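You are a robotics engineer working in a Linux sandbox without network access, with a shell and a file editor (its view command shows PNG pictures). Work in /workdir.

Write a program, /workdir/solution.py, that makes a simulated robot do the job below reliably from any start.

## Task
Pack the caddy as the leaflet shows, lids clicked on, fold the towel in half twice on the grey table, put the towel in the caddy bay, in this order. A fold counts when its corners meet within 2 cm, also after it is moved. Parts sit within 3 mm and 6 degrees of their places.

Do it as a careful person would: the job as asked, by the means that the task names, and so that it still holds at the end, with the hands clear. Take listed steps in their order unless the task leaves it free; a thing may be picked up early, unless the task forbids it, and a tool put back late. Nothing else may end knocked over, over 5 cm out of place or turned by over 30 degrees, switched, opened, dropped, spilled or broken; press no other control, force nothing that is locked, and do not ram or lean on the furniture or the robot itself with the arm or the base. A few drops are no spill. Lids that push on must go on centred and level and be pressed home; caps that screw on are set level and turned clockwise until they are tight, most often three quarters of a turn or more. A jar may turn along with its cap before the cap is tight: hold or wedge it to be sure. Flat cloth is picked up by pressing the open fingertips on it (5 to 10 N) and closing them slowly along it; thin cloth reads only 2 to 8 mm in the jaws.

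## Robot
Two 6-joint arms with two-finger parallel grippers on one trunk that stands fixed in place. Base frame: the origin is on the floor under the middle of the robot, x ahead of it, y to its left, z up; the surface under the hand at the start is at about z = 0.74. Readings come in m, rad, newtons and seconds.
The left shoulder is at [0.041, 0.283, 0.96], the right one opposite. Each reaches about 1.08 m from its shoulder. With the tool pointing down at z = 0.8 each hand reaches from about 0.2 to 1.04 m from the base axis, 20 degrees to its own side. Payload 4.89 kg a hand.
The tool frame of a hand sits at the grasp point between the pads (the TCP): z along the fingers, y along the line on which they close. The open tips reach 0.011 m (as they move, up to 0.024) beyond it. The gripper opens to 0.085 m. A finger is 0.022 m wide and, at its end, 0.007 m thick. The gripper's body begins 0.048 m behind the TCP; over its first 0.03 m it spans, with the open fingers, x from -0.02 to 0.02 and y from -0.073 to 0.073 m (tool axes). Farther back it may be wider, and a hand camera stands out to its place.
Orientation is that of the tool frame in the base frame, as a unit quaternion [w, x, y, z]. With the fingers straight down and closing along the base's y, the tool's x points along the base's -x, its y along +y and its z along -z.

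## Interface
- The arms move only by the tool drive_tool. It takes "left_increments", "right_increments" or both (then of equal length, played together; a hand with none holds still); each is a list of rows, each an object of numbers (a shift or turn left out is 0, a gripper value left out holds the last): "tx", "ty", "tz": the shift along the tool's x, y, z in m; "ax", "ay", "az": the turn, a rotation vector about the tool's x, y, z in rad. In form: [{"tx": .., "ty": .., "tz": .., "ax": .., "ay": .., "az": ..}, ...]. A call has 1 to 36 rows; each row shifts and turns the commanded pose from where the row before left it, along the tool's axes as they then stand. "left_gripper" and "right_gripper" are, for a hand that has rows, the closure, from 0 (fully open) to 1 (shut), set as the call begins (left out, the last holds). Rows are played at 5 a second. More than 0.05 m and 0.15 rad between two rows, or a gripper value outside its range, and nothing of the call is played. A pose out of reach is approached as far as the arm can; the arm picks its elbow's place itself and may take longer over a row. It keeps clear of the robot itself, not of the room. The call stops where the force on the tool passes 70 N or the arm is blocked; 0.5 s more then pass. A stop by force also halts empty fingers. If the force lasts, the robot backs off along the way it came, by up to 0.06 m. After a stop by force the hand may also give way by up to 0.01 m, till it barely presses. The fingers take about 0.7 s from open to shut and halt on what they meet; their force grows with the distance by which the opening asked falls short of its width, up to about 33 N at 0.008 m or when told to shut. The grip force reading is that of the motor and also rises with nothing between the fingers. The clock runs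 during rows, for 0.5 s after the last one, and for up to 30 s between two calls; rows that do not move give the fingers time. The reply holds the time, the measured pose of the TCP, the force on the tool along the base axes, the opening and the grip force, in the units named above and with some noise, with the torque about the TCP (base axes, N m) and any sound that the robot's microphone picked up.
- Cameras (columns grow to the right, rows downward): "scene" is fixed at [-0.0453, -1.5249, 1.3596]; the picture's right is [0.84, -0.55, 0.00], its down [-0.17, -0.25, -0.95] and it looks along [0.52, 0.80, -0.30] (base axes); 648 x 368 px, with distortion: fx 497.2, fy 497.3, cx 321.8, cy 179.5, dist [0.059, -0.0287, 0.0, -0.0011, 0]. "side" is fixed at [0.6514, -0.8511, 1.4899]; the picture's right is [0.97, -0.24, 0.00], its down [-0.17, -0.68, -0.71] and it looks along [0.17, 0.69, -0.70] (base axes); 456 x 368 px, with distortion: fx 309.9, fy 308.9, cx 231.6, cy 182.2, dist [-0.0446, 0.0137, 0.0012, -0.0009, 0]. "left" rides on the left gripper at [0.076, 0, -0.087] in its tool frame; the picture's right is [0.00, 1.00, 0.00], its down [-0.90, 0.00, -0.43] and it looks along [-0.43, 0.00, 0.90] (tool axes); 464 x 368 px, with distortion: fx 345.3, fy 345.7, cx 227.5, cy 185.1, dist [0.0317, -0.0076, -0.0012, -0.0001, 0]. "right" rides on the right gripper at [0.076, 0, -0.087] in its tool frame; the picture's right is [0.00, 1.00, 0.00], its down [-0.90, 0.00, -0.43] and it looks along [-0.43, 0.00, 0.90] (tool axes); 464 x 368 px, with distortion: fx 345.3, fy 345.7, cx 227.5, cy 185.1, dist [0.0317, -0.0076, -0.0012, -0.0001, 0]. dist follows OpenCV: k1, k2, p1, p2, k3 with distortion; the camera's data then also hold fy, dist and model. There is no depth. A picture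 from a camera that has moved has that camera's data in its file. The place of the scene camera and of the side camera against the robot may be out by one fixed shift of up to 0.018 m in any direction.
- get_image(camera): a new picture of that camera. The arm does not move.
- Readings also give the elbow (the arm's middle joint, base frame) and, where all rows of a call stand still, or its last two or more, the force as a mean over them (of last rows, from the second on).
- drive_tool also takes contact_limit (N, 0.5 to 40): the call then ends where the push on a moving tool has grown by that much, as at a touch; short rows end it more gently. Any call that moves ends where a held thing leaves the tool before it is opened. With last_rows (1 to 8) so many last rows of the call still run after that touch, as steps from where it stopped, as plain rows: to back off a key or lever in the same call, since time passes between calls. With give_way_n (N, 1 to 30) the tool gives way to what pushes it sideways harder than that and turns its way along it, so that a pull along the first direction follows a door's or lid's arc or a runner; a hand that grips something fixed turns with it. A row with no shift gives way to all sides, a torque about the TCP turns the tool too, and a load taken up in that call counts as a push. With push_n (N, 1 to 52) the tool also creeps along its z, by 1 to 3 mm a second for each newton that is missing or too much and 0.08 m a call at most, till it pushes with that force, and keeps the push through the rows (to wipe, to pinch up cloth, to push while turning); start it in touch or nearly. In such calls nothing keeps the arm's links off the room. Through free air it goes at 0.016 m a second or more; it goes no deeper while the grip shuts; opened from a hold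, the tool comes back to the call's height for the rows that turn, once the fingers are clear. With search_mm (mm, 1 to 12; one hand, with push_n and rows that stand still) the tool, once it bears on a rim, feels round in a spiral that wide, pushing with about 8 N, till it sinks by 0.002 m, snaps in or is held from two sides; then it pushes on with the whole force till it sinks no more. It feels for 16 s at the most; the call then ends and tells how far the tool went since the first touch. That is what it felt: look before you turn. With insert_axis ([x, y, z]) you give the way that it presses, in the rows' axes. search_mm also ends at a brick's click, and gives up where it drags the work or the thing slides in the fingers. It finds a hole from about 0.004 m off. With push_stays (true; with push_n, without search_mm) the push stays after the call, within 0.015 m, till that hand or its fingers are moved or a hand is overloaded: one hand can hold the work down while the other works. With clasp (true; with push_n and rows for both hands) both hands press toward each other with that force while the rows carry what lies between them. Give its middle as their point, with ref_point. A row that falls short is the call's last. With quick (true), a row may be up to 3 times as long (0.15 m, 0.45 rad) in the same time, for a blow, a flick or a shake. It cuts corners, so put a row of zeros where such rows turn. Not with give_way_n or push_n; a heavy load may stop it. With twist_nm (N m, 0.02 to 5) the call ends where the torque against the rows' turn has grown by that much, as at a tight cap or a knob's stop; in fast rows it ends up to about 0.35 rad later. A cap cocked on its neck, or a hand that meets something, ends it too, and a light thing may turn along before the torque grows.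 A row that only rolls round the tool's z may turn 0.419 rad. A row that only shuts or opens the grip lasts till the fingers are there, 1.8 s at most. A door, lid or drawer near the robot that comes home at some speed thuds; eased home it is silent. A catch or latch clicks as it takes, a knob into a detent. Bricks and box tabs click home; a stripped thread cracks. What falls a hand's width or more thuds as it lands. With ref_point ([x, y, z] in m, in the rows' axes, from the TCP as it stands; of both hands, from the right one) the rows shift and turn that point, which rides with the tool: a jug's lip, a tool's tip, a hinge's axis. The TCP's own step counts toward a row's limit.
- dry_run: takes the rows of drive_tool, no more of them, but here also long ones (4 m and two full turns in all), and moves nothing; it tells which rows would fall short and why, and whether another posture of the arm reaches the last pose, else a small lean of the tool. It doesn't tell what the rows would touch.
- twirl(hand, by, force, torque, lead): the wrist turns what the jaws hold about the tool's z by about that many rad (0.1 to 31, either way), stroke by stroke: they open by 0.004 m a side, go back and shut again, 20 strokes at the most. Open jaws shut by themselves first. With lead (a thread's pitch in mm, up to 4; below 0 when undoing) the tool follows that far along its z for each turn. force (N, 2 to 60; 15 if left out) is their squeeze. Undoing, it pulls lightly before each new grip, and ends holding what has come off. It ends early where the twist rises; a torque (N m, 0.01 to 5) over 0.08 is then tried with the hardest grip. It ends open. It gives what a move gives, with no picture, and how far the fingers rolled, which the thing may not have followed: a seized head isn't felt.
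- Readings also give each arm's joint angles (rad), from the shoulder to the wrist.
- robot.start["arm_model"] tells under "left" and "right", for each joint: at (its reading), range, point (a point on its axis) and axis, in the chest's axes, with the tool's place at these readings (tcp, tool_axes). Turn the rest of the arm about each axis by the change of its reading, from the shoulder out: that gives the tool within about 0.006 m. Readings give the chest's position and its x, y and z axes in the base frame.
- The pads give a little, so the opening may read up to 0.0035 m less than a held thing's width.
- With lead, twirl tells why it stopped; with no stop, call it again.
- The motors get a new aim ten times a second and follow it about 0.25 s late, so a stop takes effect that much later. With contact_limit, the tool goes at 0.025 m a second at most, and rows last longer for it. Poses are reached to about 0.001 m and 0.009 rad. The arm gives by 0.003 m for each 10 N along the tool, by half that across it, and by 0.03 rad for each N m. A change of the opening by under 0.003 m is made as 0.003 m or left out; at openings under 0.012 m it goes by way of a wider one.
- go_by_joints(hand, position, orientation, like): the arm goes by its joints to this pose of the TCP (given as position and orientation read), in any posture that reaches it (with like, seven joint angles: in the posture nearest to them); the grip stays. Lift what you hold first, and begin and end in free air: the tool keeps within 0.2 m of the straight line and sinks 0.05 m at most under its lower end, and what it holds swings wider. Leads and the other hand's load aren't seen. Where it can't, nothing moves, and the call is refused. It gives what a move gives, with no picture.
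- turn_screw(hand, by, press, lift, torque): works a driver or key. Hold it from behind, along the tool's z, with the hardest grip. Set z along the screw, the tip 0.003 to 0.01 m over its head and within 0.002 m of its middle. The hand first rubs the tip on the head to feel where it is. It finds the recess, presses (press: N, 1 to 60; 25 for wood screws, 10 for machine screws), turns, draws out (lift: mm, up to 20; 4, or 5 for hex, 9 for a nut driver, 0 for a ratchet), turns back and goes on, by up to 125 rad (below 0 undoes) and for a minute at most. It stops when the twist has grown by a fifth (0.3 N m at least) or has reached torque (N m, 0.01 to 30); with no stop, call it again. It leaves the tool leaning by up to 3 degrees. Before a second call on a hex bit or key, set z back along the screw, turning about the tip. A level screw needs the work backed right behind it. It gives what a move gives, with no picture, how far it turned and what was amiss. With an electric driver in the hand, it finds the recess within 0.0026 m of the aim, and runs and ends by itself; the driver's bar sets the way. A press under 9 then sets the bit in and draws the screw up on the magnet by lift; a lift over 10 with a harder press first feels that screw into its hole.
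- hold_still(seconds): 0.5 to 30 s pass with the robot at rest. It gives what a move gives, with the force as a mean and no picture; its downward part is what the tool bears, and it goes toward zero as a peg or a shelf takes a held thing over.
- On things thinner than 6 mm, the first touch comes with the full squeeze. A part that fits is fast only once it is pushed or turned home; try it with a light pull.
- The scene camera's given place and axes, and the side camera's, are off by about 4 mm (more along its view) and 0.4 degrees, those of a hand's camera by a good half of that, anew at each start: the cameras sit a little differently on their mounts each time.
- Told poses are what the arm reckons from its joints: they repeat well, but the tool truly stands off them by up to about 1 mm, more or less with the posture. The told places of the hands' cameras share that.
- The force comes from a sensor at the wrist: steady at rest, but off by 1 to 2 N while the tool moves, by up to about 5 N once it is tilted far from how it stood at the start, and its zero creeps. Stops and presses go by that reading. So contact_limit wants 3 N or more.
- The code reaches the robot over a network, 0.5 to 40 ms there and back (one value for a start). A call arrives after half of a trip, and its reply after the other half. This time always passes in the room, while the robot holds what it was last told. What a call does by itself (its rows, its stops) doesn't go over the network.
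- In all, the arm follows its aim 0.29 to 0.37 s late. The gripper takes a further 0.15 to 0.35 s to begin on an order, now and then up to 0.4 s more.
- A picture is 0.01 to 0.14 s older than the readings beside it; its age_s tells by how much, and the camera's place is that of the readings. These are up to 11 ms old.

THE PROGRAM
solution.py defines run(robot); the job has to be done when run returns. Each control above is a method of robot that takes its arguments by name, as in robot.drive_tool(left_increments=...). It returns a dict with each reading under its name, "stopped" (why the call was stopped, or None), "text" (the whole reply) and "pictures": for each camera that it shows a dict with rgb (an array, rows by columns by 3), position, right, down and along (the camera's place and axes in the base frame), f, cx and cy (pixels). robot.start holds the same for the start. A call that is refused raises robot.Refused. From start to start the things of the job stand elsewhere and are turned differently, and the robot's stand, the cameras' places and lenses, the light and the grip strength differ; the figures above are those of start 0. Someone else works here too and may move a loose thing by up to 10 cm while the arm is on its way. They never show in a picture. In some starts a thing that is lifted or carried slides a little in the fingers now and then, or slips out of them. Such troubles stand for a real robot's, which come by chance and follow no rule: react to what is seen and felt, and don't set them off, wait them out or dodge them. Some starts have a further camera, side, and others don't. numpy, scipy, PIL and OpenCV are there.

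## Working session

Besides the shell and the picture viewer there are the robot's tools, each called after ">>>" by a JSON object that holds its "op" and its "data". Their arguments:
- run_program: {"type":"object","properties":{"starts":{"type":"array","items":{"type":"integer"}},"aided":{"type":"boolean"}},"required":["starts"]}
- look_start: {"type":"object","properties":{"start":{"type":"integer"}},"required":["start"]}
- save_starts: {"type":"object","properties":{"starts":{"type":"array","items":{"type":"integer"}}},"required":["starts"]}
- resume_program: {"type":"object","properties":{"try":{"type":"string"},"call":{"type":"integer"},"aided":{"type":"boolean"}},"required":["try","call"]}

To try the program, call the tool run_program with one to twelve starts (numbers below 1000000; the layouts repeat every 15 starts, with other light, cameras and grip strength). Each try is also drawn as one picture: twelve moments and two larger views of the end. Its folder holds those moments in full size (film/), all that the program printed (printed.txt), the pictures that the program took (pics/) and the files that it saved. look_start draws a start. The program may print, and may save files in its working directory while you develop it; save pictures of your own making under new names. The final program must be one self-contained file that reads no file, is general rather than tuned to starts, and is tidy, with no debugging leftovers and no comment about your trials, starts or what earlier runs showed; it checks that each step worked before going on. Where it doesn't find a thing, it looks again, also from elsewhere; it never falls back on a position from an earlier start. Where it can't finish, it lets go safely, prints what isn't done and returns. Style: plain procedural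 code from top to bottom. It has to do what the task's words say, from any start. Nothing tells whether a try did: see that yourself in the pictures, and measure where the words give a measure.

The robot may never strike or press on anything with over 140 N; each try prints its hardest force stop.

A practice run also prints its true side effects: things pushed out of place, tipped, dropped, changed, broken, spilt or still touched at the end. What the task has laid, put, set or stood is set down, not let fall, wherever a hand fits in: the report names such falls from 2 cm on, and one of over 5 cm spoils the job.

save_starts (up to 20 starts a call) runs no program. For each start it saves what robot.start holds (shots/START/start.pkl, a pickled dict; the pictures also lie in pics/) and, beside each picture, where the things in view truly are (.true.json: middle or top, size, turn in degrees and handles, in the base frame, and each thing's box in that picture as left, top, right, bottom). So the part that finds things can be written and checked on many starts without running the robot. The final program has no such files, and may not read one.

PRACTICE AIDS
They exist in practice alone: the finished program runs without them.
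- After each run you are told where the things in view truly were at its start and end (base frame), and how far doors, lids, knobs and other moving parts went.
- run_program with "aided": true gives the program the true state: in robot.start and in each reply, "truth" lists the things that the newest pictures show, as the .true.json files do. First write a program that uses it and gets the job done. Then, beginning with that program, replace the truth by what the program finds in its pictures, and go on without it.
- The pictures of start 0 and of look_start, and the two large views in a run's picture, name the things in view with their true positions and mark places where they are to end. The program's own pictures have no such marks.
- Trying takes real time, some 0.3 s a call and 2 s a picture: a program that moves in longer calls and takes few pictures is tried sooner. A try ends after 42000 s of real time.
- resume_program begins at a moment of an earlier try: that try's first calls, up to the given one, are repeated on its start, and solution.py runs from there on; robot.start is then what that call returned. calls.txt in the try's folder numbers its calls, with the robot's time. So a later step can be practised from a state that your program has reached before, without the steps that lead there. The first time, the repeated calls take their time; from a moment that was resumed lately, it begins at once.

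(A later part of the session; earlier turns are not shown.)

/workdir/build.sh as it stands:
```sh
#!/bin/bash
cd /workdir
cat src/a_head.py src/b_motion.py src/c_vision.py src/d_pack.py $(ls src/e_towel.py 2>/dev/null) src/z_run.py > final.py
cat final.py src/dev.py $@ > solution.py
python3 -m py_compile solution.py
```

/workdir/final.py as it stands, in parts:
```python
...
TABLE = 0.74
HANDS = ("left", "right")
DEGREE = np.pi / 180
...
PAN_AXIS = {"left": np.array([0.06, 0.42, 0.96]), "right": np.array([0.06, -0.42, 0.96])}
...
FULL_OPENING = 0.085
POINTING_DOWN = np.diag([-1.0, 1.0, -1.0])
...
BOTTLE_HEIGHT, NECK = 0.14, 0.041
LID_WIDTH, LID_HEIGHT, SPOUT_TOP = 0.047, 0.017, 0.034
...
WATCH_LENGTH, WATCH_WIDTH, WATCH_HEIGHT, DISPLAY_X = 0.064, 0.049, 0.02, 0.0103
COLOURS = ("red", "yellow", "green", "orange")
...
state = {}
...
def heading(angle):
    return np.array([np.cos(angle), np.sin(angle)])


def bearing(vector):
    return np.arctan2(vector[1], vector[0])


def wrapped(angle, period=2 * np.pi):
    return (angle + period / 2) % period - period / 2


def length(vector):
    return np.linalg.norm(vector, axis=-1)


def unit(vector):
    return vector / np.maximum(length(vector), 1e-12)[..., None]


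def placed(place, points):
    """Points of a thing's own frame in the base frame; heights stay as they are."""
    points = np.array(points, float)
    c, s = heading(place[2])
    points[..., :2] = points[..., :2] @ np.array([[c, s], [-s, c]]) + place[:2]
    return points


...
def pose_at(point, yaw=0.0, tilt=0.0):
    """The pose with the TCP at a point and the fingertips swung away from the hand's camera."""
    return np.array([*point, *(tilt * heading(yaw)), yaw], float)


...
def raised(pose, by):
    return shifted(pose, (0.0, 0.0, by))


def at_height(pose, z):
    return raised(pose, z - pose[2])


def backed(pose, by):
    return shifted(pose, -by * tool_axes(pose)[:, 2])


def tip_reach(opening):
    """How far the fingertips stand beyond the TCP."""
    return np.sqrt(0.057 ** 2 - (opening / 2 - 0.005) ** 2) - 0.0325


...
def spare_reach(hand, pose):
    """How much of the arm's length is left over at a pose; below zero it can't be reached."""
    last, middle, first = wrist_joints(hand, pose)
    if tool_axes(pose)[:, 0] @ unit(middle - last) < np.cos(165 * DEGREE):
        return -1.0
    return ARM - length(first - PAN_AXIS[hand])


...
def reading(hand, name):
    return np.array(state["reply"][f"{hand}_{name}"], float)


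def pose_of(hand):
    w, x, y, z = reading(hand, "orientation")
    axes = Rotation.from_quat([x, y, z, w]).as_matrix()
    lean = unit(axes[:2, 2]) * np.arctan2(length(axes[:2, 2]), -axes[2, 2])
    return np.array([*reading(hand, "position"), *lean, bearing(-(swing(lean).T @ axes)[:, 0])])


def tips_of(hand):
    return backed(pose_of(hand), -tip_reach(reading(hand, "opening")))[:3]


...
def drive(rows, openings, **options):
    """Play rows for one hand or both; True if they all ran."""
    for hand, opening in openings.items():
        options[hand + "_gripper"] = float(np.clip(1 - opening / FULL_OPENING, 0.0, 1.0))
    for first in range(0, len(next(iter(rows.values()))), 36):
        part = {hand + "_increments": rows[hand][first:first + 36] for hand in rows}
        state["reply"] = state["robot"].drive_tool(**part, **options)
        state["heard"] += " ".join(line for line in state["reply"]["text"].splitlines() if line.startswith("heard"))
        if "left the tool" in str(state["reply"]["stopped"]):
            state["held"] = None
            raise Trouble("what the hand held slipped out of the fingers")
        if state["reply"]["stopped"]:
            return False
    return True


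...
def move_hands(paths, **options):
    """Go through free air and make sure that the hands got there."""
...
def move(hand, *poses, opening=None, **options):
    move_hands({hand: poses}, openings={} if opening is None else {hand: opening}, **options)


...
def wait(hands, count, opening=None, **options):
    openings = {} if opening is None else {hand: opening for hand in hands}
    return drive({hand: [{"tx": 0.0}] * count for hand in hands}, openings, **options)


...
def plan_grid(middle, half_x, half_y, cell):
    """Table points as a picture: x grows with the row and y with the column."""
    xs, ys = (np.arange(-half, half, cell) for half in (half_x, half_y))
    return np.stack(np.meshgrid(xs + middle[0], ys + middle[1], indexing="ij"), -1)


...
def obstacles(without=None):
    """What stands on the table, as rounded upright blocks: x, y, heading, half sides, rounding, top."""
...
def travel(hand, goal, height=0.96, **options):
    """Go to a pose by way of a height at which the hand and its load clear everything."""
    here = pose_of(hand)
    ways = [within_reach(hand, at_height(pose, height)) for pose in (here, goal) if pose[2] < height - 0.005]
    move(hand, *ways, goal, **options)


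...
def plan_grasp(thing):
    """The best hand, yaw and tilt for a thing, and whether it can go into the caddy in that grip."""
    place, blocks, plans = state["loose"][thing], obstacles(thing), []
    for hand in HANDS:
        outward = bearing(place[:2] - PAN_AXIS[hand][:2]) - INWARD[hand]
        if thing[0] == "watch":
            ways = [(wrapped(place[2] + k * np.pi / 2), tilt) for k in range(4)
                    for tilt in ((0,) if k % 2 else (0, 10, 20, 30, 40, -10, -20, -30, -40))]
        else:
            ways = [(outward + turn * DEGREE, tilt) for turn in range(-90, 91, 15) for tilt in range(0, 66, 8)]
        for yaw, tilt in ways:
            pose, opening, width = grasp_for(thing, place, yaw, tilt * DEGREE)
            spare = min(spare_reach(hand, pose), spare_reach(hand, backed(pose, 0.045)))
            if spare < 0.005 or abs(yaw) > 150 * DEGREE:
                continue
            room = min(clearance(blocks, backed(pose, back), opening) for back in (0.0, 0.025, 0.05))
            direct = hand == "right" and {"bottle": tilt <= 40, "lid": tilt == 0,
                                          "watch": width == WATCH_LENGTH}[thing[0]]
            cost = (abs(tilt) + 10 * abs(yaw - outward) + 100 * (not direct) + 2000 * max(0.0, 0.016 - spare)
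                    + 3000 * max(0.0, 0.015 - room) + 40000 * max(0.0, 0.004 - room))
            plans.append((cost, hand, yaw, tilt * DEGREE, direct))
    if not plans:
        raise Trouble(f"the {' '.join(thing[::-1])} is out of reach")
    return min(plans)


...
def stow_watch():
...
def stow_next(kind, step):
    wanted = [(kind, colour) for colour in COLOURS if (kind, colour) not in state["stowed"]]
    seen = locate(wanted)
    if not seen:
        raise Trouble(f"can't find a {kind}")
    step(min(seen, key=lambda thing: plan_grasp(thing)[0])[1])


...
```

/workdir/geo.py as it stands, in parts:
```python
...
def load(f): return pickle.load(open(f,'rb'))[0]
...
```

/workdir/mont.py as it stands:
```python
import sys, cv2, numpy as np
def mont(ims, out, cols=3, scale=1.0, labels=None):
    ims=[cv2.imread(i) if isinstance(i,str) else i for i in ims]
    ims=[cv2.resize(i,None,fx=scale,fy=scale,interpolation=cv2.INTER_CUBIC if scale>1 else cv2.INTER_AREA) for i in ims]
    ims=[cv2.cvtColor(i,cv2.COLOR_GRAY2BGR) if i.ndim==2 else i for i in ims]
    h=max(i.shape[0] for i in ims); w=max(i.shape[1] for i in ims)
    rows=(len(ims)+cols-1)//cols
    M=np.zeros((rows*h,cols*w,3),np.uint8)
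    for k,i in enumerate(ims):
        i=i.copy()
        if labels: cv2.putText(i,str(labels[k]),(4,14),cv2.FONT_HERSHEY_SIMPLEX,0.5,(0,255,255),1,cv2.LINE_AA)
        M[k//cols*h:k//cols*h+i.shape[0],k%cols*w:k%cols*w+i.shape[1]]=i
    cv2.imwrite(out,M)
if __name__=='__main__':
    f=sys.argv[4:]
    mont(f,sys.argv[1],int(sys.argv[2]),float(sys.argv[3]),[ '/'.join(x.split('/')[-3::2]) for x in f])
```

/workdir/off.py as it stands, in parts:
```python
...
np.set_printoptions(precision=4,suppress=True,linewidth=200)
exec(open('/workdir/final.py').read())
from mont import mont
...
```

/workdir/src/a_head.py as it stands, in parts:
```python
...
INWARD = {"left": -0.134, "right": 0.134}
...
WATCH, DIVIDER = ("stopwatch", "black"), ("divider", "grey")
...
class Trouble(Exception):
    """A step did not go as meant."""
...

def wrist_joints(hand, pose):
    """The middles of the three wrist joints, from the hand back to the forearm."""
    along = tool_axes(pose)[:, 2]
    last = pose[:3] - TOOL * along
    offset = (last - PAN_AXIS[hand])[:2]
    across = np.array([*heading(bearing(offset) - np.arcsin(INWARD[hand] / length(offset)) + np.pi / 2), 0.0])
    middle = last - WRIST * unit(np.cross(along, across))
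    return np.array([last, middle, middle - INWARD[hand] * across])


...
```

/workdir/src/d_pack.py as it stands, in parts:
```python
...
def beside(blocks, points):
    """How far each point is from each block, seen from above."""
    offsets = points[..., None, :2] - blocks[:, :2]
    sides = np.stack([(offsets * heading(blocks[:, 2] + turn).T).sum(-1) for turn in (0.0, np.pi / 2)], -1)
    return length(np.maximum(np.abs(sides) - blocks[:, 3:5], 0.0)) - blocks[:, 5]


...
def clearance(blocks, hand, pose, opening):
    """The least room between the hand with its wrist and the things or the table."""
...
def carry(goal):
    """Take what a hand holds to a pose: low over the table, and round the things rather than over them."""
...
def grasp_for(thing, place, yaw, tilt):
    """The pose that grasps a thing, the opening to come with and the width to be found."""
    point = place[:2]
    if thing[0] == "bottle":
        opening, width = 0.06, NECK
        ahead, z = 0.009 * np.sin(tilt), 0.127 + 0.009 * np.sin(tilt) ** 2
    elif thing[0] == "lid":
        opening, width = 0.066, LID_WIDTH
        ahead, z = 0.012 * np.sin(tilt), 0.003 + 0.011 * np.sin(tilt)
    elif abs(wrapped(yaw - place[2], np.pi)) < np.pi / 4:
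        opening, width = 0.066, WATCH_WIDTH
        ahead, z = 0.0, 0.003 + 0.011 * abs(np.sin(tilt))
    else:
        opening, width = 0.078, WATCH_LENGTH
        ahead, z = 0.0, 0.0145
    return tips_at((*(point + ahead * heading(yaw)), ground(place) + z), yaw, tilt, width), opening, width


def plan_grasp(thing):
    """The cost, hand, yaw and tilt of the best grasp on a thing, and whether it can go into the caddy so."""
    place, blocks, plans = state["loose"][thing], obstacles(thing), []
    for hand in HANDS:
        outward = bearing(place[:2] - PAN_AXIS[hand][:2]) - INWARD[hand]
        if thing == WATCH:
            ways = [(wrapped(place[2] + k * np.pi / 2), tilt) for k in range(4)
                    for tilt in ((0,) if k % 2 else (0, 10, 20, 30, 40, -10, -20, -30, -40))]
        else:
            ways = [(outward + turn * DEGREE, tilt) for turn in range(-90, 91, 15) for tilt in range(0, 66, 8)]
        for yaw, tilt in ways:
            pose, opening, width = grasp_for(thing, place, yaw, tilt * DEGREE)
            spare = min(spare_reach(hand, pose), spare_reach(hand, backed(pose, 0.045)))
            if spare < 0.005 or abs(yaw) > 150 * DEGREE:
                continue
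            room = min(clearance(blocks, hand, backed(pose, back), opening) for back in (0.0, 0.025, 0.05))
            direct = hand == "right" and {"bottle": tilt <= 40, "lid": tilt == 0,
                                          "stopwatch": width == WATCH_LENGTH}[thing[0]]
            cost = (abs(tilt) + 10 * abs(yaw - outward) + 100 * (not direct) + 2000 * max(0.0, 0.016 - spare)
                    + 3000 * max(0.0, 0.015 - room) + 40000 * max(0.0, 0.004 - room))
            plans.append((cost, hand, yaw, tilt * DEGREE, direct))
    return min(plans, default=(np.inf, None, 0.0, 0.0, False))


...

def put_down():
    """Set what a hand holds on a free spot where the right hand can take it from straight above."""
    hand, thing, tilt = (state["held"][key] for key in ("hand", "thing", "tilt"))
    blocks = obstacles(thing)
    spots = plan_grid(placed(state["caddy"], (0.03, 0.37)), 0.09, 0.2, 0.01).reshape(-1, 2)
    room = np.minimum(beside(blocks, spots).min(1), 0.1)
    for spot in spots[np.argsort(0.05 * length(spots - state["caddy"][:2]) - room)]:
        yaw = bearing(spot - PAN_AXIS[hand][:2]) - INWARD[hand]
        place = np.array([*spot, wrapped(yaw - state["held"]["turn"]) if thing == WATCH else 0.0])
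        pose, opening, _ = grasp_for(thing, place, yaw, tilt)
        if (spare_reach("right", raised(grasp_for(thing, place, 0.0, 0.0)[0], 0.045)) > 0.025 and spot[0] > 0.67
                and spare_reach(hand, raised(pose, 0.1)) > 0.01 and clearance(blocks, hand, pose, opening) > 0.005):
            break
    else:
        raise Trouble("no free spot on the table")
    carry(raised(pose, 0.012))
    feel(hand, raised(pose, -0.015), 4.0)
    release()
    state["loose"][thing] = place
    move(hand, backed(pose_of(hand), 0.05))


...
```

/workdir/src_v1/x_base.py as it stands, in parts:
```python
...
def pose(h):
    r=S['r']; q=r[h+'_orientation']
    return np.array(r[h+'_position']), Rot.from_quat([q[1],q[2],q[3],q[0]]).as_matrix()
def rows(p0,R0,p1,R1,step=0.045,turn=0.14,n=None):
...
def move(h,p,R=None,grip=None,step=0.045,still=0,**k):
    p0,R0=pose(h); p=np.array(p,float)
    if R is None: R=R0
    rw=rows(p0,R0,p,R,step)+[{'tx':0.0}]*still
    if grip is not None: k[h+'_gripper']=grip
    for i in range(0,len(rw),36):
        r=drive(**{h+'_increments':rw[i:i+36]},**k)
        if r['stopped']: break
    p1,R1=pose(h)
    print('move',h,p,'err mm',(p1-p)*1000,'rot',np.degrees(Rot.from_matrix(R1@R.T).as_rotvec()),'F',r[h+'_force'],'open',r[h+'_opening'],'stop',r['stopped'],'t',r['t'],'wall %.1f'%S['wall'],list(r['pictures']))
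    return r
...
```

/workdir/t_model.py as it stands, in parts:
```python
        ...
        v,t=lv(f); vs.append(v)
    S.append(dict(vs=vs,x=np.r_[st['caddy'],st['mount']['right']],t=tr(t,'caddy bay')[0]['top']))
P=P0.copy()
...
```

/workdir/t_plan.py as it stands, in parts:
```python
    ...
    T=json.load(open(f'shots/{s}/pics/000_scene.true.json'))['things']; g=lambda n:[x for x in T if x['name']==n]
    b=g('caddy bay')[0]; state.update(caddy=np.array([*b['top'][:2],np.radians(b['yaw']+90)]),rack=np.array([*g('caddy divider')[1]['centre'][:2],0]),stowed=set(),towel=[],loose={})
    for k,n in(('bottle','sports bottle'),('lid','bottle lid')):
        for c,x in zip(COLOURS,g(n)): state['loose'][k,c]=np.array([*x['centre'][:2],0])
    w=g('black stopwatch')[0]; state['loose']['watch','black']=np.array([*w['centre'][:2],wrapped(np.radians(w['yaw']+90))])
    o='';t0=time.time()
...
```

```bash
cd /workdir; cat > src/e_towel.py <<'E'
# ---------------------------------------------------------------- towel (experiment 1, aided)
BAYS=[[0.73,-0.37],[0.73,-0.416],[0.737,-0.403],[0.735,-0.448],[0.736,-0.449],[0.741,-0.31],[0.74,-0.318],[0.741,-0.36],[0.726,-0.389],[0.716,-0.497],[0.731,-0.341],[0.743,-0.307],[0.724,-0.372],[0.732,-0.45],[0.723,-0.309]]

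def true_corners(tag):
    for cam in ("scene",):
        r = state["robot"].get_image(camera=cam)
        t = [x for x in r["truth"] if x["name"] == "towel"] or [x for x in state["truth"] or [] if x["name"] == "towel"]
        if t: state["tw"] = t[0]
    t = state["tw"]
    note(tag, np.array(t["own_corners"]).tolist(), "open", t["lies_open"], "top", t["top_z"], {k: v for k, v in t.items() if k not in ("name","centre","corners","top_z","own_corners","lies_open","box")})
    return np.array(t["own_corners"])


def leaning(hand, pose, spare=0.012):
    outward = unit(pose[:2] - PAN_AXIS[hand][:2])
    pose = pose.copy()
    for _ in range(45):
        if spare_reach(hand, pose) >= spare:
            break
        pose[3:5] += DEGREE * outward
    return pose


def tips(hand, point, height, yaw, opening=0.005, lean=(0, 0)):
    pose = pose_at((*point[:2], TABLE + height + tip_reach(opening)), yaw)
    pose[3:5] = lean
    pose = leaning(hand, pose)
    return backed(np.array([*point[:2], TABLE + height, *pose[3:]]), tip_reach(opening))


def pinch(spots, opening=0.042, height=0.012, push=7):
    hands = list(spots)
    paths = {hand: [leaning(hand, at_height(pose_of(hand), max(0.9, min(1.0, pose_of(hand)[2])))), tips(hand, p, 0.1, yaw, opening), tips(hand, p, height, yaw, opening)] for hand, (p, yaw) in spots.items()}
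    move_hands(paths, openings={hand: opening for hand in hands}, rest=1)
    wait(hands, 6 + int(height / 0.004), push_n=push)
    note("pressed", [(tips_of(h).round(4).tolist(), reading(h, "force").tolist()) for h in hands])
    for hand in hands: look(hand)
    for width in np.linspace(opening, 0, 5)[1:]:
        wait(hands, 2, width, push_n=push)
    wait(hands, 2, 0.0, push_n=push)
    note("pinched", [(float(reading(h, "opening")), tips_of(h).round(4).tolist()) for h in hands])
    for hand in hands: look(hand)


def unpinch(hands, opening=0.042):
    for hand in hands: look(hand)
    wait(hands, 3, opening)
    move_hands({hand: [leaning(hand, raised(pose_of(hand), 0.02)), leaning(hand, raised(pose_of(hand), 0.07))] for hand in hands}, step=0.02)
    for hand in hands: look(hand)


def survey(tag, ym):
    move_hands({"left": [leaning("left", at_height(pose_of("left"), max(0.9, pose_of("left")[2]))), pose_at((0.68, ym, 1.12))],
                "right": [leaning("right", at_height(pose_of("right"), max(0.98, pose_of("right")[2]))), pose_at((0.62, ym - 0.38, 1.1))]},
               openings={hand: FULL_OPENING for hand in HANDS}, rest=1)
    look("left")
    return true_corners(tag)


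def near_yaw(angle, about=0.0):
    return about + wrapped(angle - about, np.pi)


def do_towel():
    k = int(np.argmin(length(np.array(BAYS) - state["bay0"])))
    left_wall = placed(state["caddy"], [(-0.096, 0.1375), (0.165, 0.1375)])[:, 1].max()
    ym = max(0.08, left_wall + 0.31)
    note("layout", k, "ym", ym)
    travel("right", pose_at((0.62, ym - 0.38, 1.1)))
    c = survey("heap", ym + 0.15)
    inward = bearing(np.array(state["tw"]["centre"])[:2] - c[3, :2])
    pinch({"left": (c[3, :2] + 0.035 * heading(inward), inward)})
    here = tips_of("left")
    move_hands({"right": [pose_at((0.55, -0.45, 1.1))]})
    move("left", tips("left", here, 0.08, inward), tips("left", (0.72, here[1] - 0.08), 0.46, -np.pi / 2), tips("left", (0.72, ym - 0.17), 0.46, -np.pi / 2), rest=2)
    true_corners("hang1")
    move("left", tips("left", (0.72, ym + 0.26), 0.06, -np.pi / 2), tips("left", (0.72, ym + 0.29), 0.03, -np.pi / 2), step=0.035)
    move("right", pose_at((0.68, ym - 0.12, 1.0)), rest=1)
    look("right")
    c = true_corners("laid1")
    inward = bearing(c[3, :2] - c[1, :2])
    yaw = near_yaw(inward, -np.pi / 2)
    pinch({"right": (c[1, :2] + 0.03 * heading(inward), yaw)}, height=0.025)
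    yaws = {"left": -np.pi / 2, "right": -np.pi / 2}
    def both(stations, span, lean=0.0, **options):
        move_hands({hand: [tips(hand, (x, ym + side * span / 2), z, yaws[hand], lean=(lean, 0)) for x, z in stations] for hand, side in zip(HANDS, (1, -1))}, **options)
        note("forces", [(reading(h, "force").tolist(), float(reading(h, "opening"))) for h in HANDS])
    move_hands({h: [leaning(h, raised(pose_of(h), 0.05))] for h in HANDS})
    both([(0.66, 0.27), (0.56, 0.27)], 0.39, rest=2)
    true_corners("hang2")
    both([(0.56, 0.15), (0.70, 0.08), (0.86, 0.02), (0.87, 0.008)], 0.39, step=0.035)
    unpinch(HANDS)
    c = survey("laid2", ym)[:, :2]
    # long edge 3-0: left on 3, right on 0
    ins = {"left": bearing(unit(c[0] - c[3]) + unit(c[1] - c[3])), "right": bearing(unit(c[3] - c[0]) + unit(c[1] - c[0]))}
    turn = wrapped(np.pi / 2 - bearing(c[3] - c[0]))
    yaws = {hand: near_yaw(ins[hand], -turn / 2) for hand in HANDS}
    pinch({"left": (c[3] + 0.03 * heading(ins["left"]), yaws["left"]), "right": (c[0] + 0.03 * heading(ins["right"]), yaws["right"])}, height=0.025)
    yaws = {hand: yaws[hand] + turn for hand in HANDS}
    move_hands({h: [leaning(h, raised(pose_of(h), 0.12))] for h in HANDS})
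    both([(0.66, 0.3), (0.56, 0.3)], 0.335, rest=2)
    true_corners("hang3")
    both([(0.56, 0.16), (0.70, 0.08), (0.86, 0.02), (0.87, 0.008)], 0.34, step=0.035)
    unpinch(HANDS)
    c = survey("flat", ym)[:, :2]
    # fold 1: far edge (3, 0) onto near edge (2, 1)
    across = unit(c[2] + c[1] - c[3] - c[0]); along = unit(c[3] + c[2] - c[0] - c[1])
    variant, end_tilt = k % 4, (0, 45, 25)[k % 3] * DEGREE
    deep, aside, closing = [(0.012, 0.025, 0.0), (0.012, 0.012, 45), (0.010, 0.013, 90), (0.011, 0.010, 0.0)][variant]
    note("variant", variant, end_tilt)
    spots, goals = {}, {}
    for hand, side, own, mate in (("left", 1, 3, 2), ("right", -1, 0, 1)):
        yaws[hand] = near_yaw(bearing(across) - side * closing * DEGREE, 0.01 * side if closing < 90 else -1.0)
        spots[hand] = c[own] + deep * across - side * aside * along
        goals[hand] = c[mate] - deep * across - side * aside * along
    pinch({hand: (spots[hand], yaws[hand]) for hand in HANDS})
    size = length(goals["left"] - spots["left"])
    arc = [((1 - np.cos(a)) / 2, 0.012 + 0.42 * size * np.sin(a)) for a in np.linspace(0, np.pi, 13)[1:]]
    move_hands({hand: [tips(hand, spots[hand] + f * (goals[hand] - spots[hand]), z + 0.008 * f * np.sin(end_tilt), yaws[hand], lean=-across * end_tilt * f) for f, z in arc] for hand in HANDS}, step=0.04, rest=1)
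    true_corners("over1")
    unpinch(HANDS)
    c = survey("fold1", ym)[:, :2]
    # fold 2: left end onto right end, left hand
    ends = (c[3] + c[2]) / 2, (c[0] + c[1]) / 2
    along = unit(ends[0] - ends[1]); across = np.array([along[1], -along[0]])
    variant = (k // 2) % 3
    deep, aside, closing = [(0.014, 0.05, 0), (0.014, 0.028, 0), (0.015, 0.05, 90)][variant]
    note("variant2", variant)
    yaw = near_yaw(bearing(along) + closing * DEGREE, -1.0)
    spot, goal = ends[0] - deep * along + aside * across, ends[1] + deep * along + aside * across
    move_hands({"right": [pose_at((0.55, -0.5, 1.1))]})
    pinch({"left": (spot, yaw)}, height=0.02, opening=0.05)
    size = length(goal - spot)
    arc = [((1 - np.cos(a)) / 2, 0.02 + 0.42 * size * np.sin(a)) for a in np.linspace(0, np.pi, 15)[1:]]
    move("left", *[tips("left", spot + f * (goal - spot), z, yaw, lean=along * 30 * DEGREE * f * (k % 2)) for f, z in arc], step=0.045, rest=1)
    true_corners("over2")
    unpinch(["left"], 0.05)
    survey("fold2", ym)


E
cat > src/dev.py <<'E'


# ======== development only
import pickle as _pk, time as _time, sys as _sys, builtins as _bi
np.set_printoptions(precision=4, suppress=True, linewidth=200)
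_LOG=open('log.txt','w'); _N=[0,0]
def print(*a):
    t=state.get('reply',{}).get('t',0)
    s=' '.join(('%.4f'%x if isinstance(x,(float,np.floating)) else str(x)) for x in a).replace('np.float64','').replace('np.float32','')
    _LOG.write('[%6.1f c%d] %s\n'%(t,_N[1],s)); _LOG.flush()
    if s.startswith('Not done'): _bi.print(s)
note=print
def _stack(): 
    f=_sys._getframe(2); o=[]
    while f and f.f_code.co_name!='run':
        if f.f_code.co_name not in('w','attempt','move_hands','follow','drive','<lambda>','stow_next','pack'): o.append(f.f_code.co_name)
        f=f.f_back
    return '<'.join(o[:4])
class _R:
    def __init__(s,r): s.r=r; s.start=r.start; s.Refused=r.Refused
    def drive_tool(s,**k):
        _N[1]+=1; r=s.r.drive_tool(**k)
        ex=[l for l in r['text'].split('\n') if not l.startswith(('left','right','chest','t:'))]
        ex=[l[:260] for l in ex if 'changed by as much as was asked' not in l]
        if ex: state['reply']=r; print('   !',_stack(),ex)
        return r
    def get_image(s,camera):
        _N[1]+=1; r=s.r.get_image(camera=camera); _N[0]+=1
        tag=_stack().split('<'); tag=tag[1] if tag[0]=='look' and len(tag)>1 else tag[0]
        st={k:v for k,v in state.items() if k not in('robot','reply')}
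        _pk.dump((r['pictures'][camera],r.get('truth'),{k:v for k,v in state['reply'].items() if k not in('pictures','truth')},st),open('%03d_%s_%s.pkl'%(_N[1],camera,tag),'wb'))
        state['truth']=r.get('truth')
        return r
    def __getattr__(s,n): return getattr(s.r,n)
def _trace(n,show=True):
    f=globals()[n]
    def w(*a,**k):
        r=f(*a,**k)
        print(n,*[x for x in a if isinstance(x,(str,tuple,float))],'->',r if show else '')
        return r
    w.__name__=n; globals()[n]=w
for _n in ('find_caddy','find_rack','find_dividers','read_leaflet','pick','sight'): _trace(_n)
_cal=calibrate
def calibrate():
    _cal(); print('calibrated',state['caddy'],state['mount']['right']*1000)
_run=run
_pack=pack
def pack():
    tr=state['robot'].start.get('truth') or []
    for t in tr:
        if t['name']=='caddy bay': state['bay0']=np.array(t['top'][:2])
        if t['name']=='towel': state['tw']=t
    _pack(); print('PACKED')
def run(robot):
    t=_time.time()
    try: _run(_R(robot))
    except Exception:
        import traceback; print(traceback.format_exc()); raise
    finally: print('wall',_time.time()-t)
_att=attempt
def attempt(step,*a,**k):
    try: return _att(step,*a,tries=3)
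    except Trouble as t: print('GAVE UP',t)
E
./build.sh
cat > fake.py <<'E'
# kinematic stand-in: catches coding errors and reach problems offline (no physics, no real pictures)
import json,sys,time,pickle
import numpy as np
src=open('/workdir/final.py').read()
exec(src); np.set_printoptions(precision=3,suppress=True,linewidth=200)
note=lambda *a:None
LOG=[]
class Fake:
    def __init__(s):
        s.p={'left':np.array([.58,.21,1.06]),'right':np.array([.68,-.38,1.04])}; s.R={h:POINTING_DOWN.copy() for h in HANDS}; s.o={h:.085 for h in HANDS}; s.t=0; s.start=s.rep()
    def rep(s):
        r={'text':'heard: snap','stopped':None,'t':s.t}
        for h in HANDS:
            x,y,z,w=Rotation.from_matrix(s.R[h]).as_quat(); r.update({h+'_position':s.p[h].copy(),h+'_orientation':[w,x,y,z],h+'_opening':s.o[h],h+'_force':[0,0,0]})
        return r
    def drive_tool(s,**k):
        n=0
        for h in HANDS:
            if h+'_gripper' in k:
                s.o[h]=.085*(1-k[h+'_gripper'])
                if len(k[h+'_increments'])==1 and s.o[h]<.06 and round(s.o[h]+.008,4) in (NECK,LID_WIDTH,WATCH_LENGTH,WATCH_WIDTH): s.o[h]+=.008
                if s.o[h]<.002: s.o[h]=.003
            rows=k.get(h+'_increments',[]); n=max(n,len(rows))
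            for r in rows:
                d=np.array([r.get(a,0) for a in('tx','ty','tz')]); a=np.array([r.get(a,0) for a in('ax','ay','az')])
                assert length(d)<=.05 and length(a)<=.15,(d,a)
                s.p[h]=s.p[h]+s.R[h]@d; s.R[h]=s.R[h]@Rotation.from_rotvec(a).as_matrix()
                state['reply']=s.rep(); pose=pose_of(h); LOG.append((h,pose,state['held'] and state['held']['thing']))
                if spare_reach(h,pose)<0: print('  out of reach',h,pose,spare_reach(h,pose),sys._getframe(4).f_code.co_name)
        s.t+=n*.2+.5
        return s.rep()
def layout(s):
    T=json.load(open(f'/workdir/shots/{s}/pics/000_scene.true.json'))['things']; g=lambda n:[x for x in T if x['name']==n]
    b=g('caddy bay')[0]; robot=Fake(); state.clear()
    state.update(robot=robot,reply=robot.start,heard='',held=None,mouth={},order=list(COLOURS),caddy=np.array([*b['top'][:2],np.radians(b['yaw']+90)]),rack=np.array([*g('caddy divider')[1]['centre'][:2],0]),stowed=set(),loose={})
    tw=g('towel')[0]; cs=np.array(tw['corners'])[:,:2]; state['towel']=np.concatenate([np.linspace(a,b,8) for a,b in zip(cs,np.roll(cs,1,0))]); state['tw']=tw; state['bay0']=np.array(b['top'][:2])
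    for k,n in(('bottle','sports bottle'),('lid','bottle lid')):
        for c,x in zip(COLOURS,g(n)): state['loose'][k,c]=np.array([*x['centre'][:2],0])
    w=g('black stopwatch')[0]; state['loose'][WATCH]=np.array([*w['centre'][:2],wrapped(np.radians(w['yaw']+90))])
E
cat > t_pack.py <<'E'
exec(open('/workdir/fake.py').read())
look=lambda h:None
track_caddy=lambda v:None
sight=lambda v,t:state['loose'][t]
locate=lambda things:things
search_for=lambda n,f,first=():state['loose'][WATCH]
fit=lambda views,shape,colour,place,*a:(np.array(place),0,1.0)
_feel=feel
def feel(hand,pose,limit=5,step=.004):
    if sys._getframe(1).f_code.co_name=='click_lid': pose=raised(pose,.007)
    return _feel(hand,pose,limit,step)
ims=[]
for s in map(int,sys.argv[1:]):
    layout(s); LOG.clear(); t0=time.time(); B=obstacles()
    im=np.full((520,1000,3),255,np.uint8); P=lambda p:(int((0.45-p[1])*1000*.95),int((1.1-p[0])*1000*.95))
    g=plan_grid((.85,-.1),.27,.55,.003); m=beside(B,g).min(-1)<0
    for p in g[m]: cv2.circle(im,P(p),2,(190,190,190),-1)
    try:
        for kind,f in(('bottle',stow_bottle),('lid',click_lid)):
            for _ in COLOURS: stow_next(kind,f)
        stow_watch()
    except Trouble as t: print('TROUBLE',t)
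    print(s,'sim',round(state['robot'].t),'cpu',round(time.time()-t0,1))
    for h,p,t in LOG:
        if t:
            base={'bottle':.845+.04,'lid':.765,'stopwatch':.77}[t[0]]
            cv2.circle(im,P(p),int(2+max(0,p[2]-base)*70),{'bottle':(0,0,255),'lid':(255,0,0),'stopwatch':(0,0,0)}[t[0]],1)
    ims.append(im)
from mont import mont
mont(ims,'v/paths.png',3,.6)
E
python3 t_pack.py 0 1 2 3 4 5 6 7 8 9 10 11 12 13 14
```

```text
0 sim 207 cpu 11.3
1 sim 213 cpu 11.3
2 sim 212 cpu 12.1
3 sim 210 cpu 11.5
4 sim 166 cpu 10.6
5 sim 186 cpu 9.0
6 sim 179 cpu 9.0
7 sim 214 cpu 12.0
TROUBLE no free spot on the table
8 sim 147 cpu 7.4
9 sim 177 cpu 8.0
10 sim 242 cpu 11.4
11 sim 188 cpu 9.7
12 sim 209 cpu 9.3
13 sim 180 cpu 7.5
14 sim 222 cpu 10.1
```

View /workdir/v/paths.png

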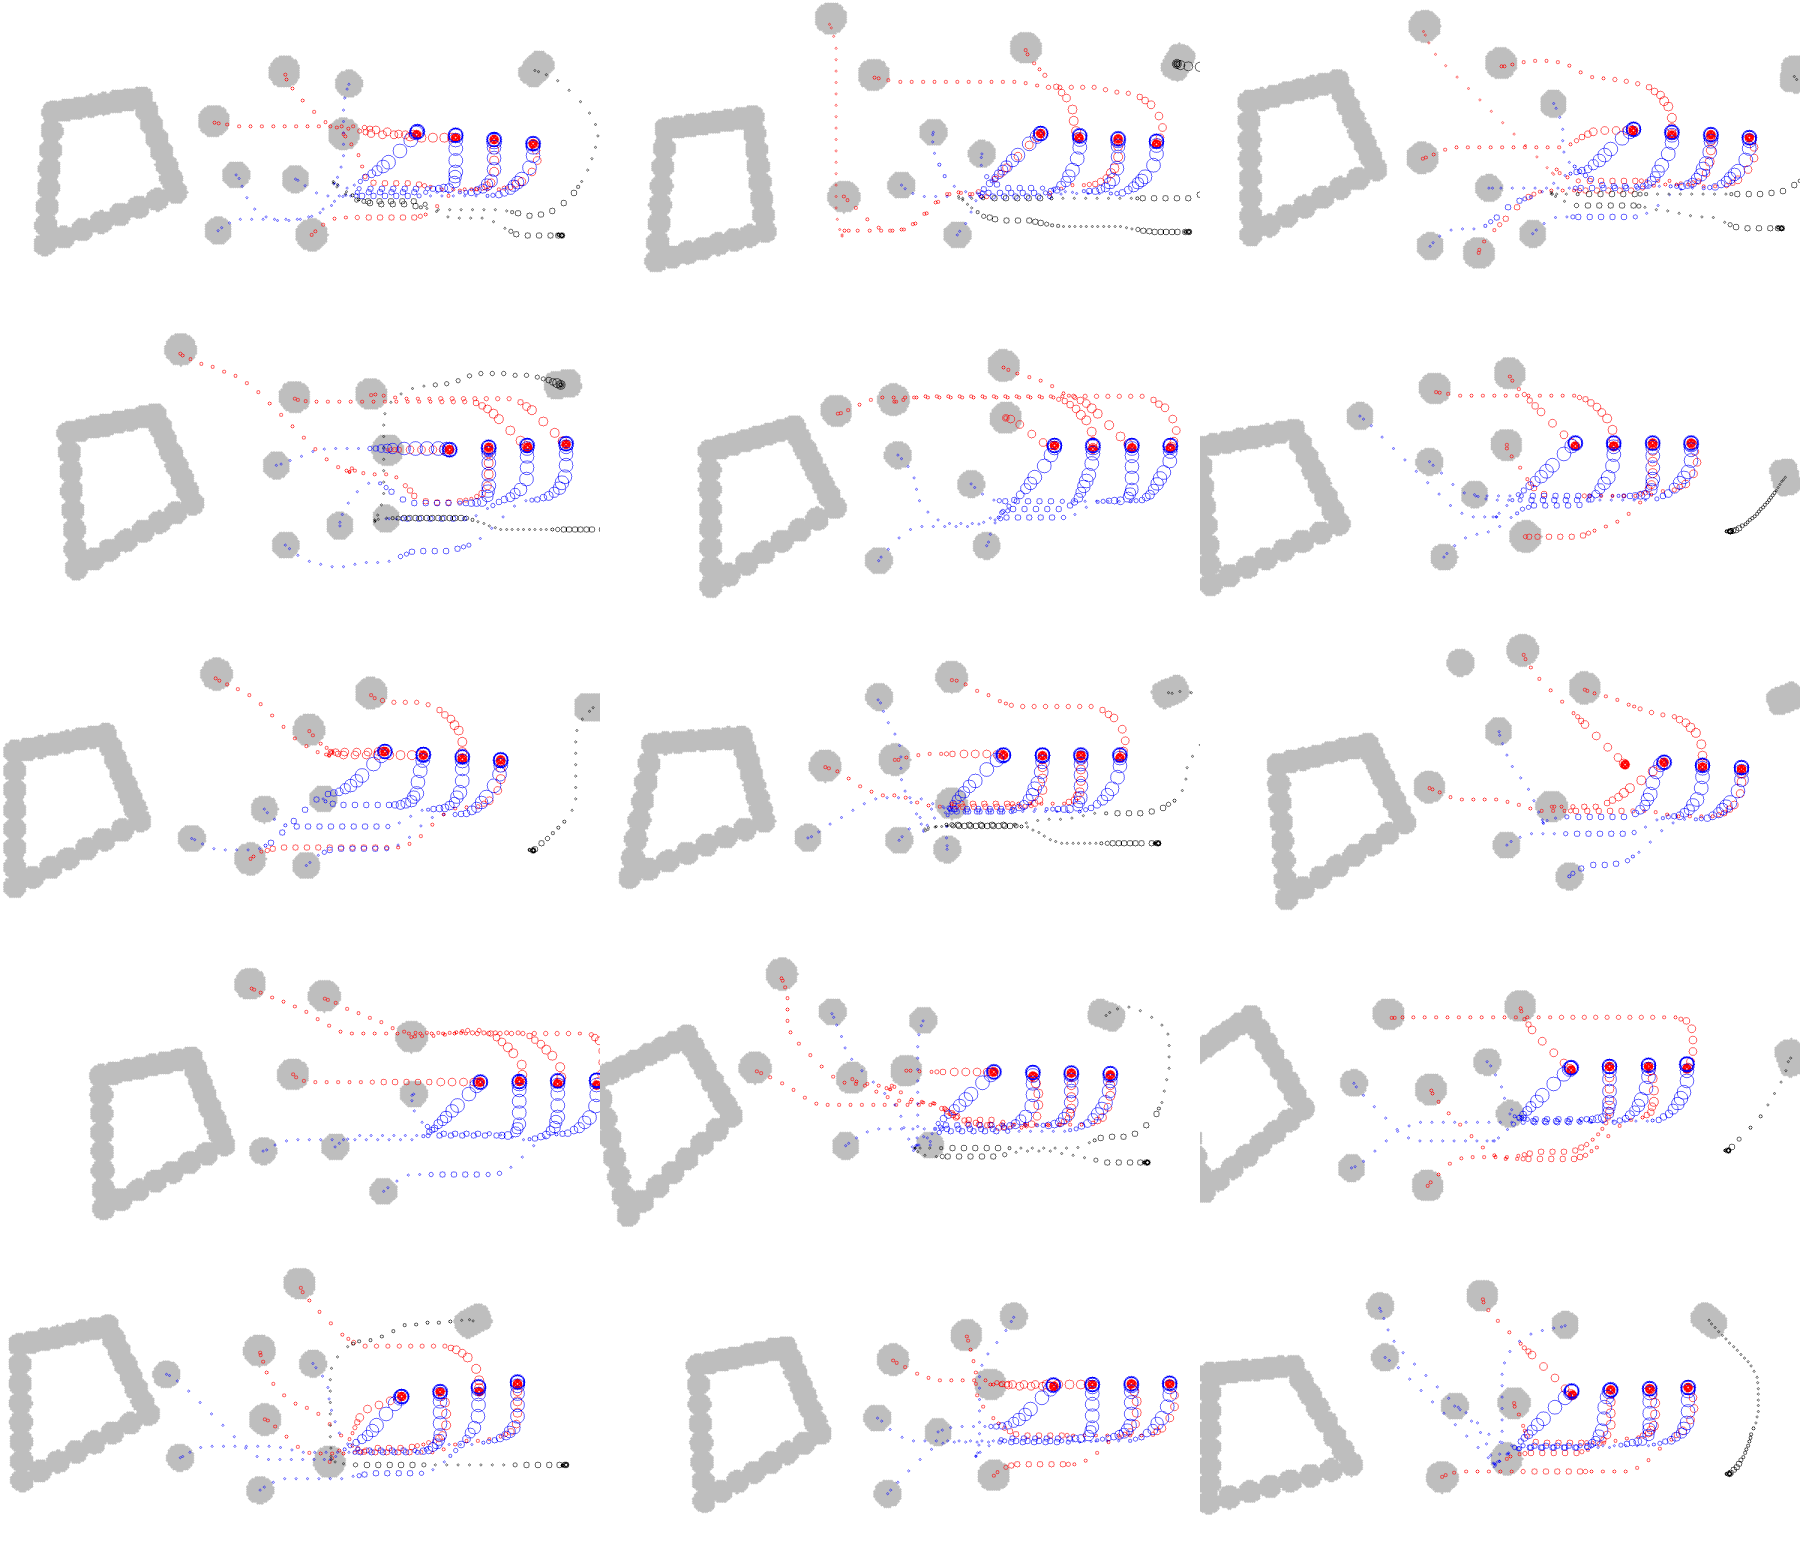

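```bash
cd /workdir; cat > t_plan.py <<'E'
exec(open('/workdir/fake.py').read())
for s in range(15):
    layout(s); o=''
    for k in('bottle','lid','stopwatch'):
        while [t for t in state['loose'] if t[0]==k]:
            p,t=min((plan_grasp(t),t) for t in state['loose'] if t[0]==k); pose,op,_=grasp_for(t,state['loose'][t],p[2],p[3])
            o+=' %s:%s%d/%d%s(%d)'%(k[0],p[1][0],np.degrees(p[2]),round(np.degrees(p[3])),'' if p[4] else '*',1000*clearance(obstacles(t),p[1],pose,op))
            if p[0]>150: o+=str(state['loose'][t][:2])
            del state['loose'][t]; state['stowed'].add(t)
    print(s,o)
E
python3 t_plan.py
```

```text
0  b:r10/0(89) b:r19/0(120) b:r23/16(75) b:r14/24(109) l:r18/0(26) l:r24/0(26) l:r29/0(26) l:r23/8*(15) s:r140/-10*(17)
1  b:r24/0(105) b:r0/16(66) b:r15/24(76) b:l-12/56*(75)[1.068 0.045] l:r11/0(26) l:r13/0(26) l:r17/0(26) l:r-38/0(15) s:r-29/10*(-3)[ 0.991 -0.564]
2  b:r24/0(100) b:r24/8(85) b:r12/24(86) b:l-12/48*(99) l:r8/0(26) l:r16/0(26) l:r19/0(26) l:r29/0(26) s:r-6/10*(13)
3  b:r5/0(61) b:r6/8(57) b:r13/16(123) b:l-8/32*(107) l:r18/0(26) l:r22/0(21) l:r44/0(17) l:r8/0(23) s:r-81/10*(2)[ 0.973 -0.537]
4  b:r2/0(58) b:r2/16(69) b:r14/16(28) b:r20/24(81) l:r8/0(26) l:r9/0(24) l:r16/0(26) l:r24/0(26) s:r-16/0(37)
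5  b:r14/0(79) b:r17/0(91) b:r11/24(56) b:r19/32(91) l:r20/0(26) l:r28/0(26) l:r23/0(26) l:l-8/0*(26) s:r-76/0(37)
6  b:r26/0(103) b:r13/8(54) b:r5/16(63) b:l-12/32*(146) l:r20/0(26) l:r21/0(26) l:r31/0(26) l:r29/0(16) s:r-3/0(37)
7  b:r11/0(66) b:r16/0(46) b:r23/8(108) b:r7/24(48) l:r19/0(16) l:r29/0(26) l:r44/0(18) l:l-19/32*(26) s:r-65/10*(13)
8  b:r11/0(97) b:r24/8(79) b:r4/16(63) b:r9/40(59) l:r19/0(26) l:r57/0(14) l:r14/8*(27) l:r15/48*(-2)[ 1.032 -0.007] s:r-69/10*(22)
9  b:r2/0(93) b:r16/0(89) b:r10/24(62) b:r16/40(135) l:r3/0(17) l:r10/0(26) l:r15/0(26) l:r38/0(16) s:r-106/0(37)
10  b:r14/0(23) b:r20/8(99) b:r28/32(80) b:l-8/32*(107) l:r15/0(18) l:r25/0(26) l:r11/8*(12) l:l-14/24*(27) s:r68/0*(5)
11  b:r30/0(112) b:r23/8(108) b:r10/16(96) b:r38/40(65) l:r16/0(26) l:r16/0(17) l:r35/0(26) l:l-9/0*(26) s:r-71/0(37)
12  b:r16/0(75) b:r21/0(76) b:r18/16(75) b:r11/40(48) l:r13/0(26) l:r26/0(26) l:r31/0(26) l:l-55/0*(14) s:r-63/0*(18)
13  b:r5/0(49) b:r7/0(96) b:r6/8(58) b:r15/8(112) l:r13/0(26) l:r19/0(21) l:r23/0(26) l:r1/8*(16) s:r11/0(37)
14  b:r14/0(51) b:r18/0(41) b:r27/0(123) b:r13/32(82) l:r21/0(26) l:l-11/0*(26) l:r-38/8*(14) l:l-9/24*(27) s:r143/0(25)
```

```bash
cd /workdir; python3 - <<'E'
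p='/workdir/src/d_pack.py'; s=open(p).read()
s=s.replace('''    elif abs(wrapped(yaw - place[2], np.pi)) < np.pi / 4:
        opening, width = 0.066, WATCH_WIDTH
        ahead, z = 0.0, 0.003 + 0.011 * abs(np.sin(tilt))
    else:
        opening, width = 0.078, WATCH_LENGTH
        ahead, z = 0.0, 0.0145
''','''    else:
        across = abs(wrapped(yaw - place[2], np.pi)) < np.pi / 4
        opening, width = (0.066, WATCH_WIDTH) if across else (0.078, WATCH_LENGTH)
        ahead, z = 0.0, 0.003 + 0.011 * abs(np.sin(tilt)) if across or tilt else 0.0145
''')
s=s.replace("ahead, z = 0.012 * np.sin(tilt), 0.003 + 0.011 * np.sin(tilt)","ahead, z = 0.012 * np.sin(tilt), 0.003 + 0.011 * abs(np.sin(tilt))")
s=s.replace('''        outward = bearing(place[:2] - PAN_AXIS[hand][:2]) - INWARD[hand]
        if thing == WATCH:
            ways = [(wrapped(place[2] + k * np.pi / 2), tilt) for k in range(4)
                    for tilt in ((0,) if k % 2 else (0, 10, 20, 30, 40, -10, -20, -30, -40))]
        else:
            ways = [(outward + turn * DEGREE, tilt) for turn in range(-90, 91, 15) for tilt in range(0, 66, 8)]
''','''        outward = outward_yaw(hand, place)
        if thing == WATCH:
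            ways = [(wrapped(place[2] + k * np.pi / 2), tilt) for k in range(4) for tilt in range(-48, 49, 8)]
        else:
            ways = [(outward + turn * DEGREE, tilt) for turn in range(-90, 91, 15) for tilt in range(0, 66, 8)]
            ways += [(outward + turn * DEGREE, -tilt) for turn in (-155, 155) for tilt in range(24, 66, 8)]
''')
s=s.replace("abs(yaw) > 150 * DEGREE","abs(yaw) > 170 * DEGREE")
s=s.replace('''{"bottle": tilt <= 40, "lid": tilt == 0,
                                          "stopwatch": width == WATCH_LENGTH}[thing[0]]''','''(0 <= tilt <= 40 if thing[0] == "bottle" else tilt == 0 and width != WATCH_WIDTH)''')
a=s.index('def put_down'); b=s.index('    carry(raised(pose, 0.012))')
s=s[:a]+'''def put_down():
    """Set what a hand holds on a free spot where the right hand can take it from straight above."""
    hand, thing, tilt = (state["held"][key] for key in ("hand", "thing", "tilt"))
    blocks, here = obstacles(thing), pose_of(hand)
    spots = plan_grid((0.78, state["rack"][1] + 0.15), 0.1, 0.45, 0.01).reshape(-1, 2)
    room = np.minimum(beside(blocks, spots).min(1), 0.085)
    for spot in spots[np.argsort(0.05 * (length(spots - state["caddy"][:2]) + length(spots - here[:2])) - room)]:
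        yaw = np.clip(here[5] + outward_yaw(hand, spot) - outward_yaw(hand, here), -170 * DEGREE, 170 * DEGREE)
        place = np.array([*spot, wrapped(yaw - state["held"]["turn"]) if thing == WATCH else 0.0])
        pose, opening, _ = grasp_for(thing, place, yaw, tilt)
        if (spare_reach("right", raised(grasp_for(thing, place, 0.0, 0.0)[0], 0.045)) > 0.025
                and spare_reach(hand, raised(pose, 0.1)) > 0.01 and clearance(blocks, hand, pose, opening) > 0.004):
            break
    else:
        raise Trouble("no free spot on the table")
'''+s[b:]
open(p,'w').write(s)
p='/workdir/src/a_head.py'; s=open(p).read()
s=s.replace('''def wrist_joints(hand, pose):''','''def outward_yaw(hand, point):
    """The heading of the upright plane in which an arm reaches out to a point."""
    offset = point[:2] - PAN_AXIS[hand][:2]
    return bearing(offset) - np.arcsin(INWARD[hand] / length(offset))


def wrist_joints(hand, pose):''')
s=s.replace('''    offset = (last - PAN_AXIS[hand])[:2]
    across = np.array([*heading(bearing(offset) - np.arcsin(INWARD[hand] / length(offset)) + np.pi / 2), 0.0])
''','''    across = np.array([*heading(outward_yaw(hand, last) + np.pi / 2), 0.0])
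''')
open(p,'w').write(s)
E
./build.sh; python3 t_plan.py; python3 t_pack.py 1 3 7 8 10 12
python3 - <<'E'
import pickle
s=pickle.load(open('/workdir/shots/0/start.pkl','rb'))
print([ (j['range']) for j in s['arm_model']['right']['joints']] if 'joints' in s['arm_model']['right'] else s['arm_model']['right'])
E
```

```text
0  b:r9/0(89) b:r16/0(121) b:r22/16(76) b:r14/24(109) l:r16/0(26) l:r22/0(26) l:r27/0(26) l:r22/8*(15) s:r50/8*(24)
1  b:r23/0(105) b:r0/16(66) b:r15/24(76) b:l-13/56*(75)[1.068 0.045] l:r9/0(26) l:r10/0(25) l:r15/0(26) l:r-40/0(16) s:r60/24*(22)
2  b:r21/0(100) b:r23/8(85) b:r12/24(86) b:l-12/48*(98) l:r7/0(26) l:r13/0(26) l:r17/0(26) l:r27/0(26) s:r-6/8*(14)
3  b:r3/0(60) b:r5/8(57) b:r13/16(123) b:l-8/32*(107) l:r17/0(26) l:r19/0(21) l:r41/0(15) l:r4/0(23) s:r-81/16*(2)[ 0.973 -0.537]
4  b:r1/0(57) b:r1/16(69) b:r13/16(28) b:r19/24(81) l:r5/0(24) l:r6/0(26) l:r14/0(26) l:r21/0(26) s:r-16/0(37)
5  b:r13/0(80) b:r13/0(91) b:r11/24(56) b:r19/32(90) l:r18/0(26) l:r25/0(26) l:r22/0(26) l:l-7/0*(26) s:r-76/0(37)
6  b:r24/0(104) b:r12/8(54) b:r5/16(63) b:l-12/32*(146) l:r17/0(26) l:r20/0(26) l:r29/0(26) l:r27/0(15) s:r-3/0(37)
7  b:r9/0(65) b:r14/0(46) b:r22/8(108) b:r7/24(49) l:r17/0(15) l:r27/0(26) l:r40/0(16) l:l-19/32*(26) s:r24/8*(27)
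8  b:r9/0(97) b:r23/8(79) b:r3/16(63) b:r9/40(59) l:r16/0(26) l:r68/0(21) l:r13/8*(27) l:r15/48*(-3)[ 1.032 -0.007] s:r21/8*(27)
9  b:r0/0(93) b:r15/0(90) b:r10/24(62) b:r16/40(136) l:r0/0(17) l:r6/0(26) l:r12/0(26) l:r36/0(14) s:r-106/0(37)
10  b:r13/0(23) b:r19/8(99) b:r28/32(80) b:l-8/32*(107) l:r12/0(17) l:r23/0(26) l:r10/8*(12) l:l-14/24*(27) s:r68/0*(5)
11  b:r27/0(114) b:r22/8(108) b:r10/16(96) b:r23/40(82) l:r14/0(16) l:r15/0(26) l:r34/0(26) l:l-7/0*(26) s:r-71/0(37)
12  b:r13/0(73) b:r19/0(77) b:r17/16(76) b:r11/40(48) l:r12/0(26) l:r23/0(26) l:r30/0(26) l:l-68/0*(19) s:r-154/0(19)
13  b:r3/0(48) b:r3/0(96) b:r5/8(58) b:r14/8(113) l:r11/0(26) l:r18/0(20) l:r20/0(26) l:r0/8*(17) s:r11/0(37)
14  b:r13/0(52) b:r16/0(41) b:r24/0(123) b:r13/32(82) l:r20/0(26) l:l-10/0*(26) l:r-39/8*(14) l:l-9/24*(27) s:r143/0(25)
1 sim 205 cpu 8.1
3 sim 205 cpu 9.6
7 sim 202 cpu 12.2
8 sim 209 cpu 11.0
10 sim 236 cpu 8.9
12 sim 194 cpu 9.3
{'at': [-0.15638, 0.30194, 0.0, 1.49365, 1.79734, 1.56975, -0.15638], 'range': [[-2.96706, 2.96706], [-1.65806, 1.95477], [0.0, 0.0], [0.03491, 2.86234], [-1.15192, 4.76475], [-2.96706, 2.96706], [-3.05433, 3.05433]], 'point': [[0.06, -0.42, 0.0], [0.0815, -0.2837, 0.0], [0.0815, -0.2837, 0.0], [0.1859, -0.4328, 0.4058], [0.5634, -0.4923, 0.3184], [0.5832, -0.3668, 0.3184], [0.6821, -0.3823, 0.2186]], 'axis': [[0.0, 0.0, 1.0], [0.1558, 0.9878, 0.0], [0.0, 0.0, 0.0], [0.1558, 0.9878, 0.0], [-0.1558, -0.9878, 0.0], [-0.9878, 0.1558, -0.0018], [0.0019, 0.0008, -1.0]], 'slides': [False, False, False, False, False, False, False], 'tcp': [0.6824, -0.3822, 0.0766], 'tool_axes': [[-1.0, 0.0, -0.0019], [0.0, 1.0, 0.0008], [0.0019, 0.0008, -1.0]]}
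```

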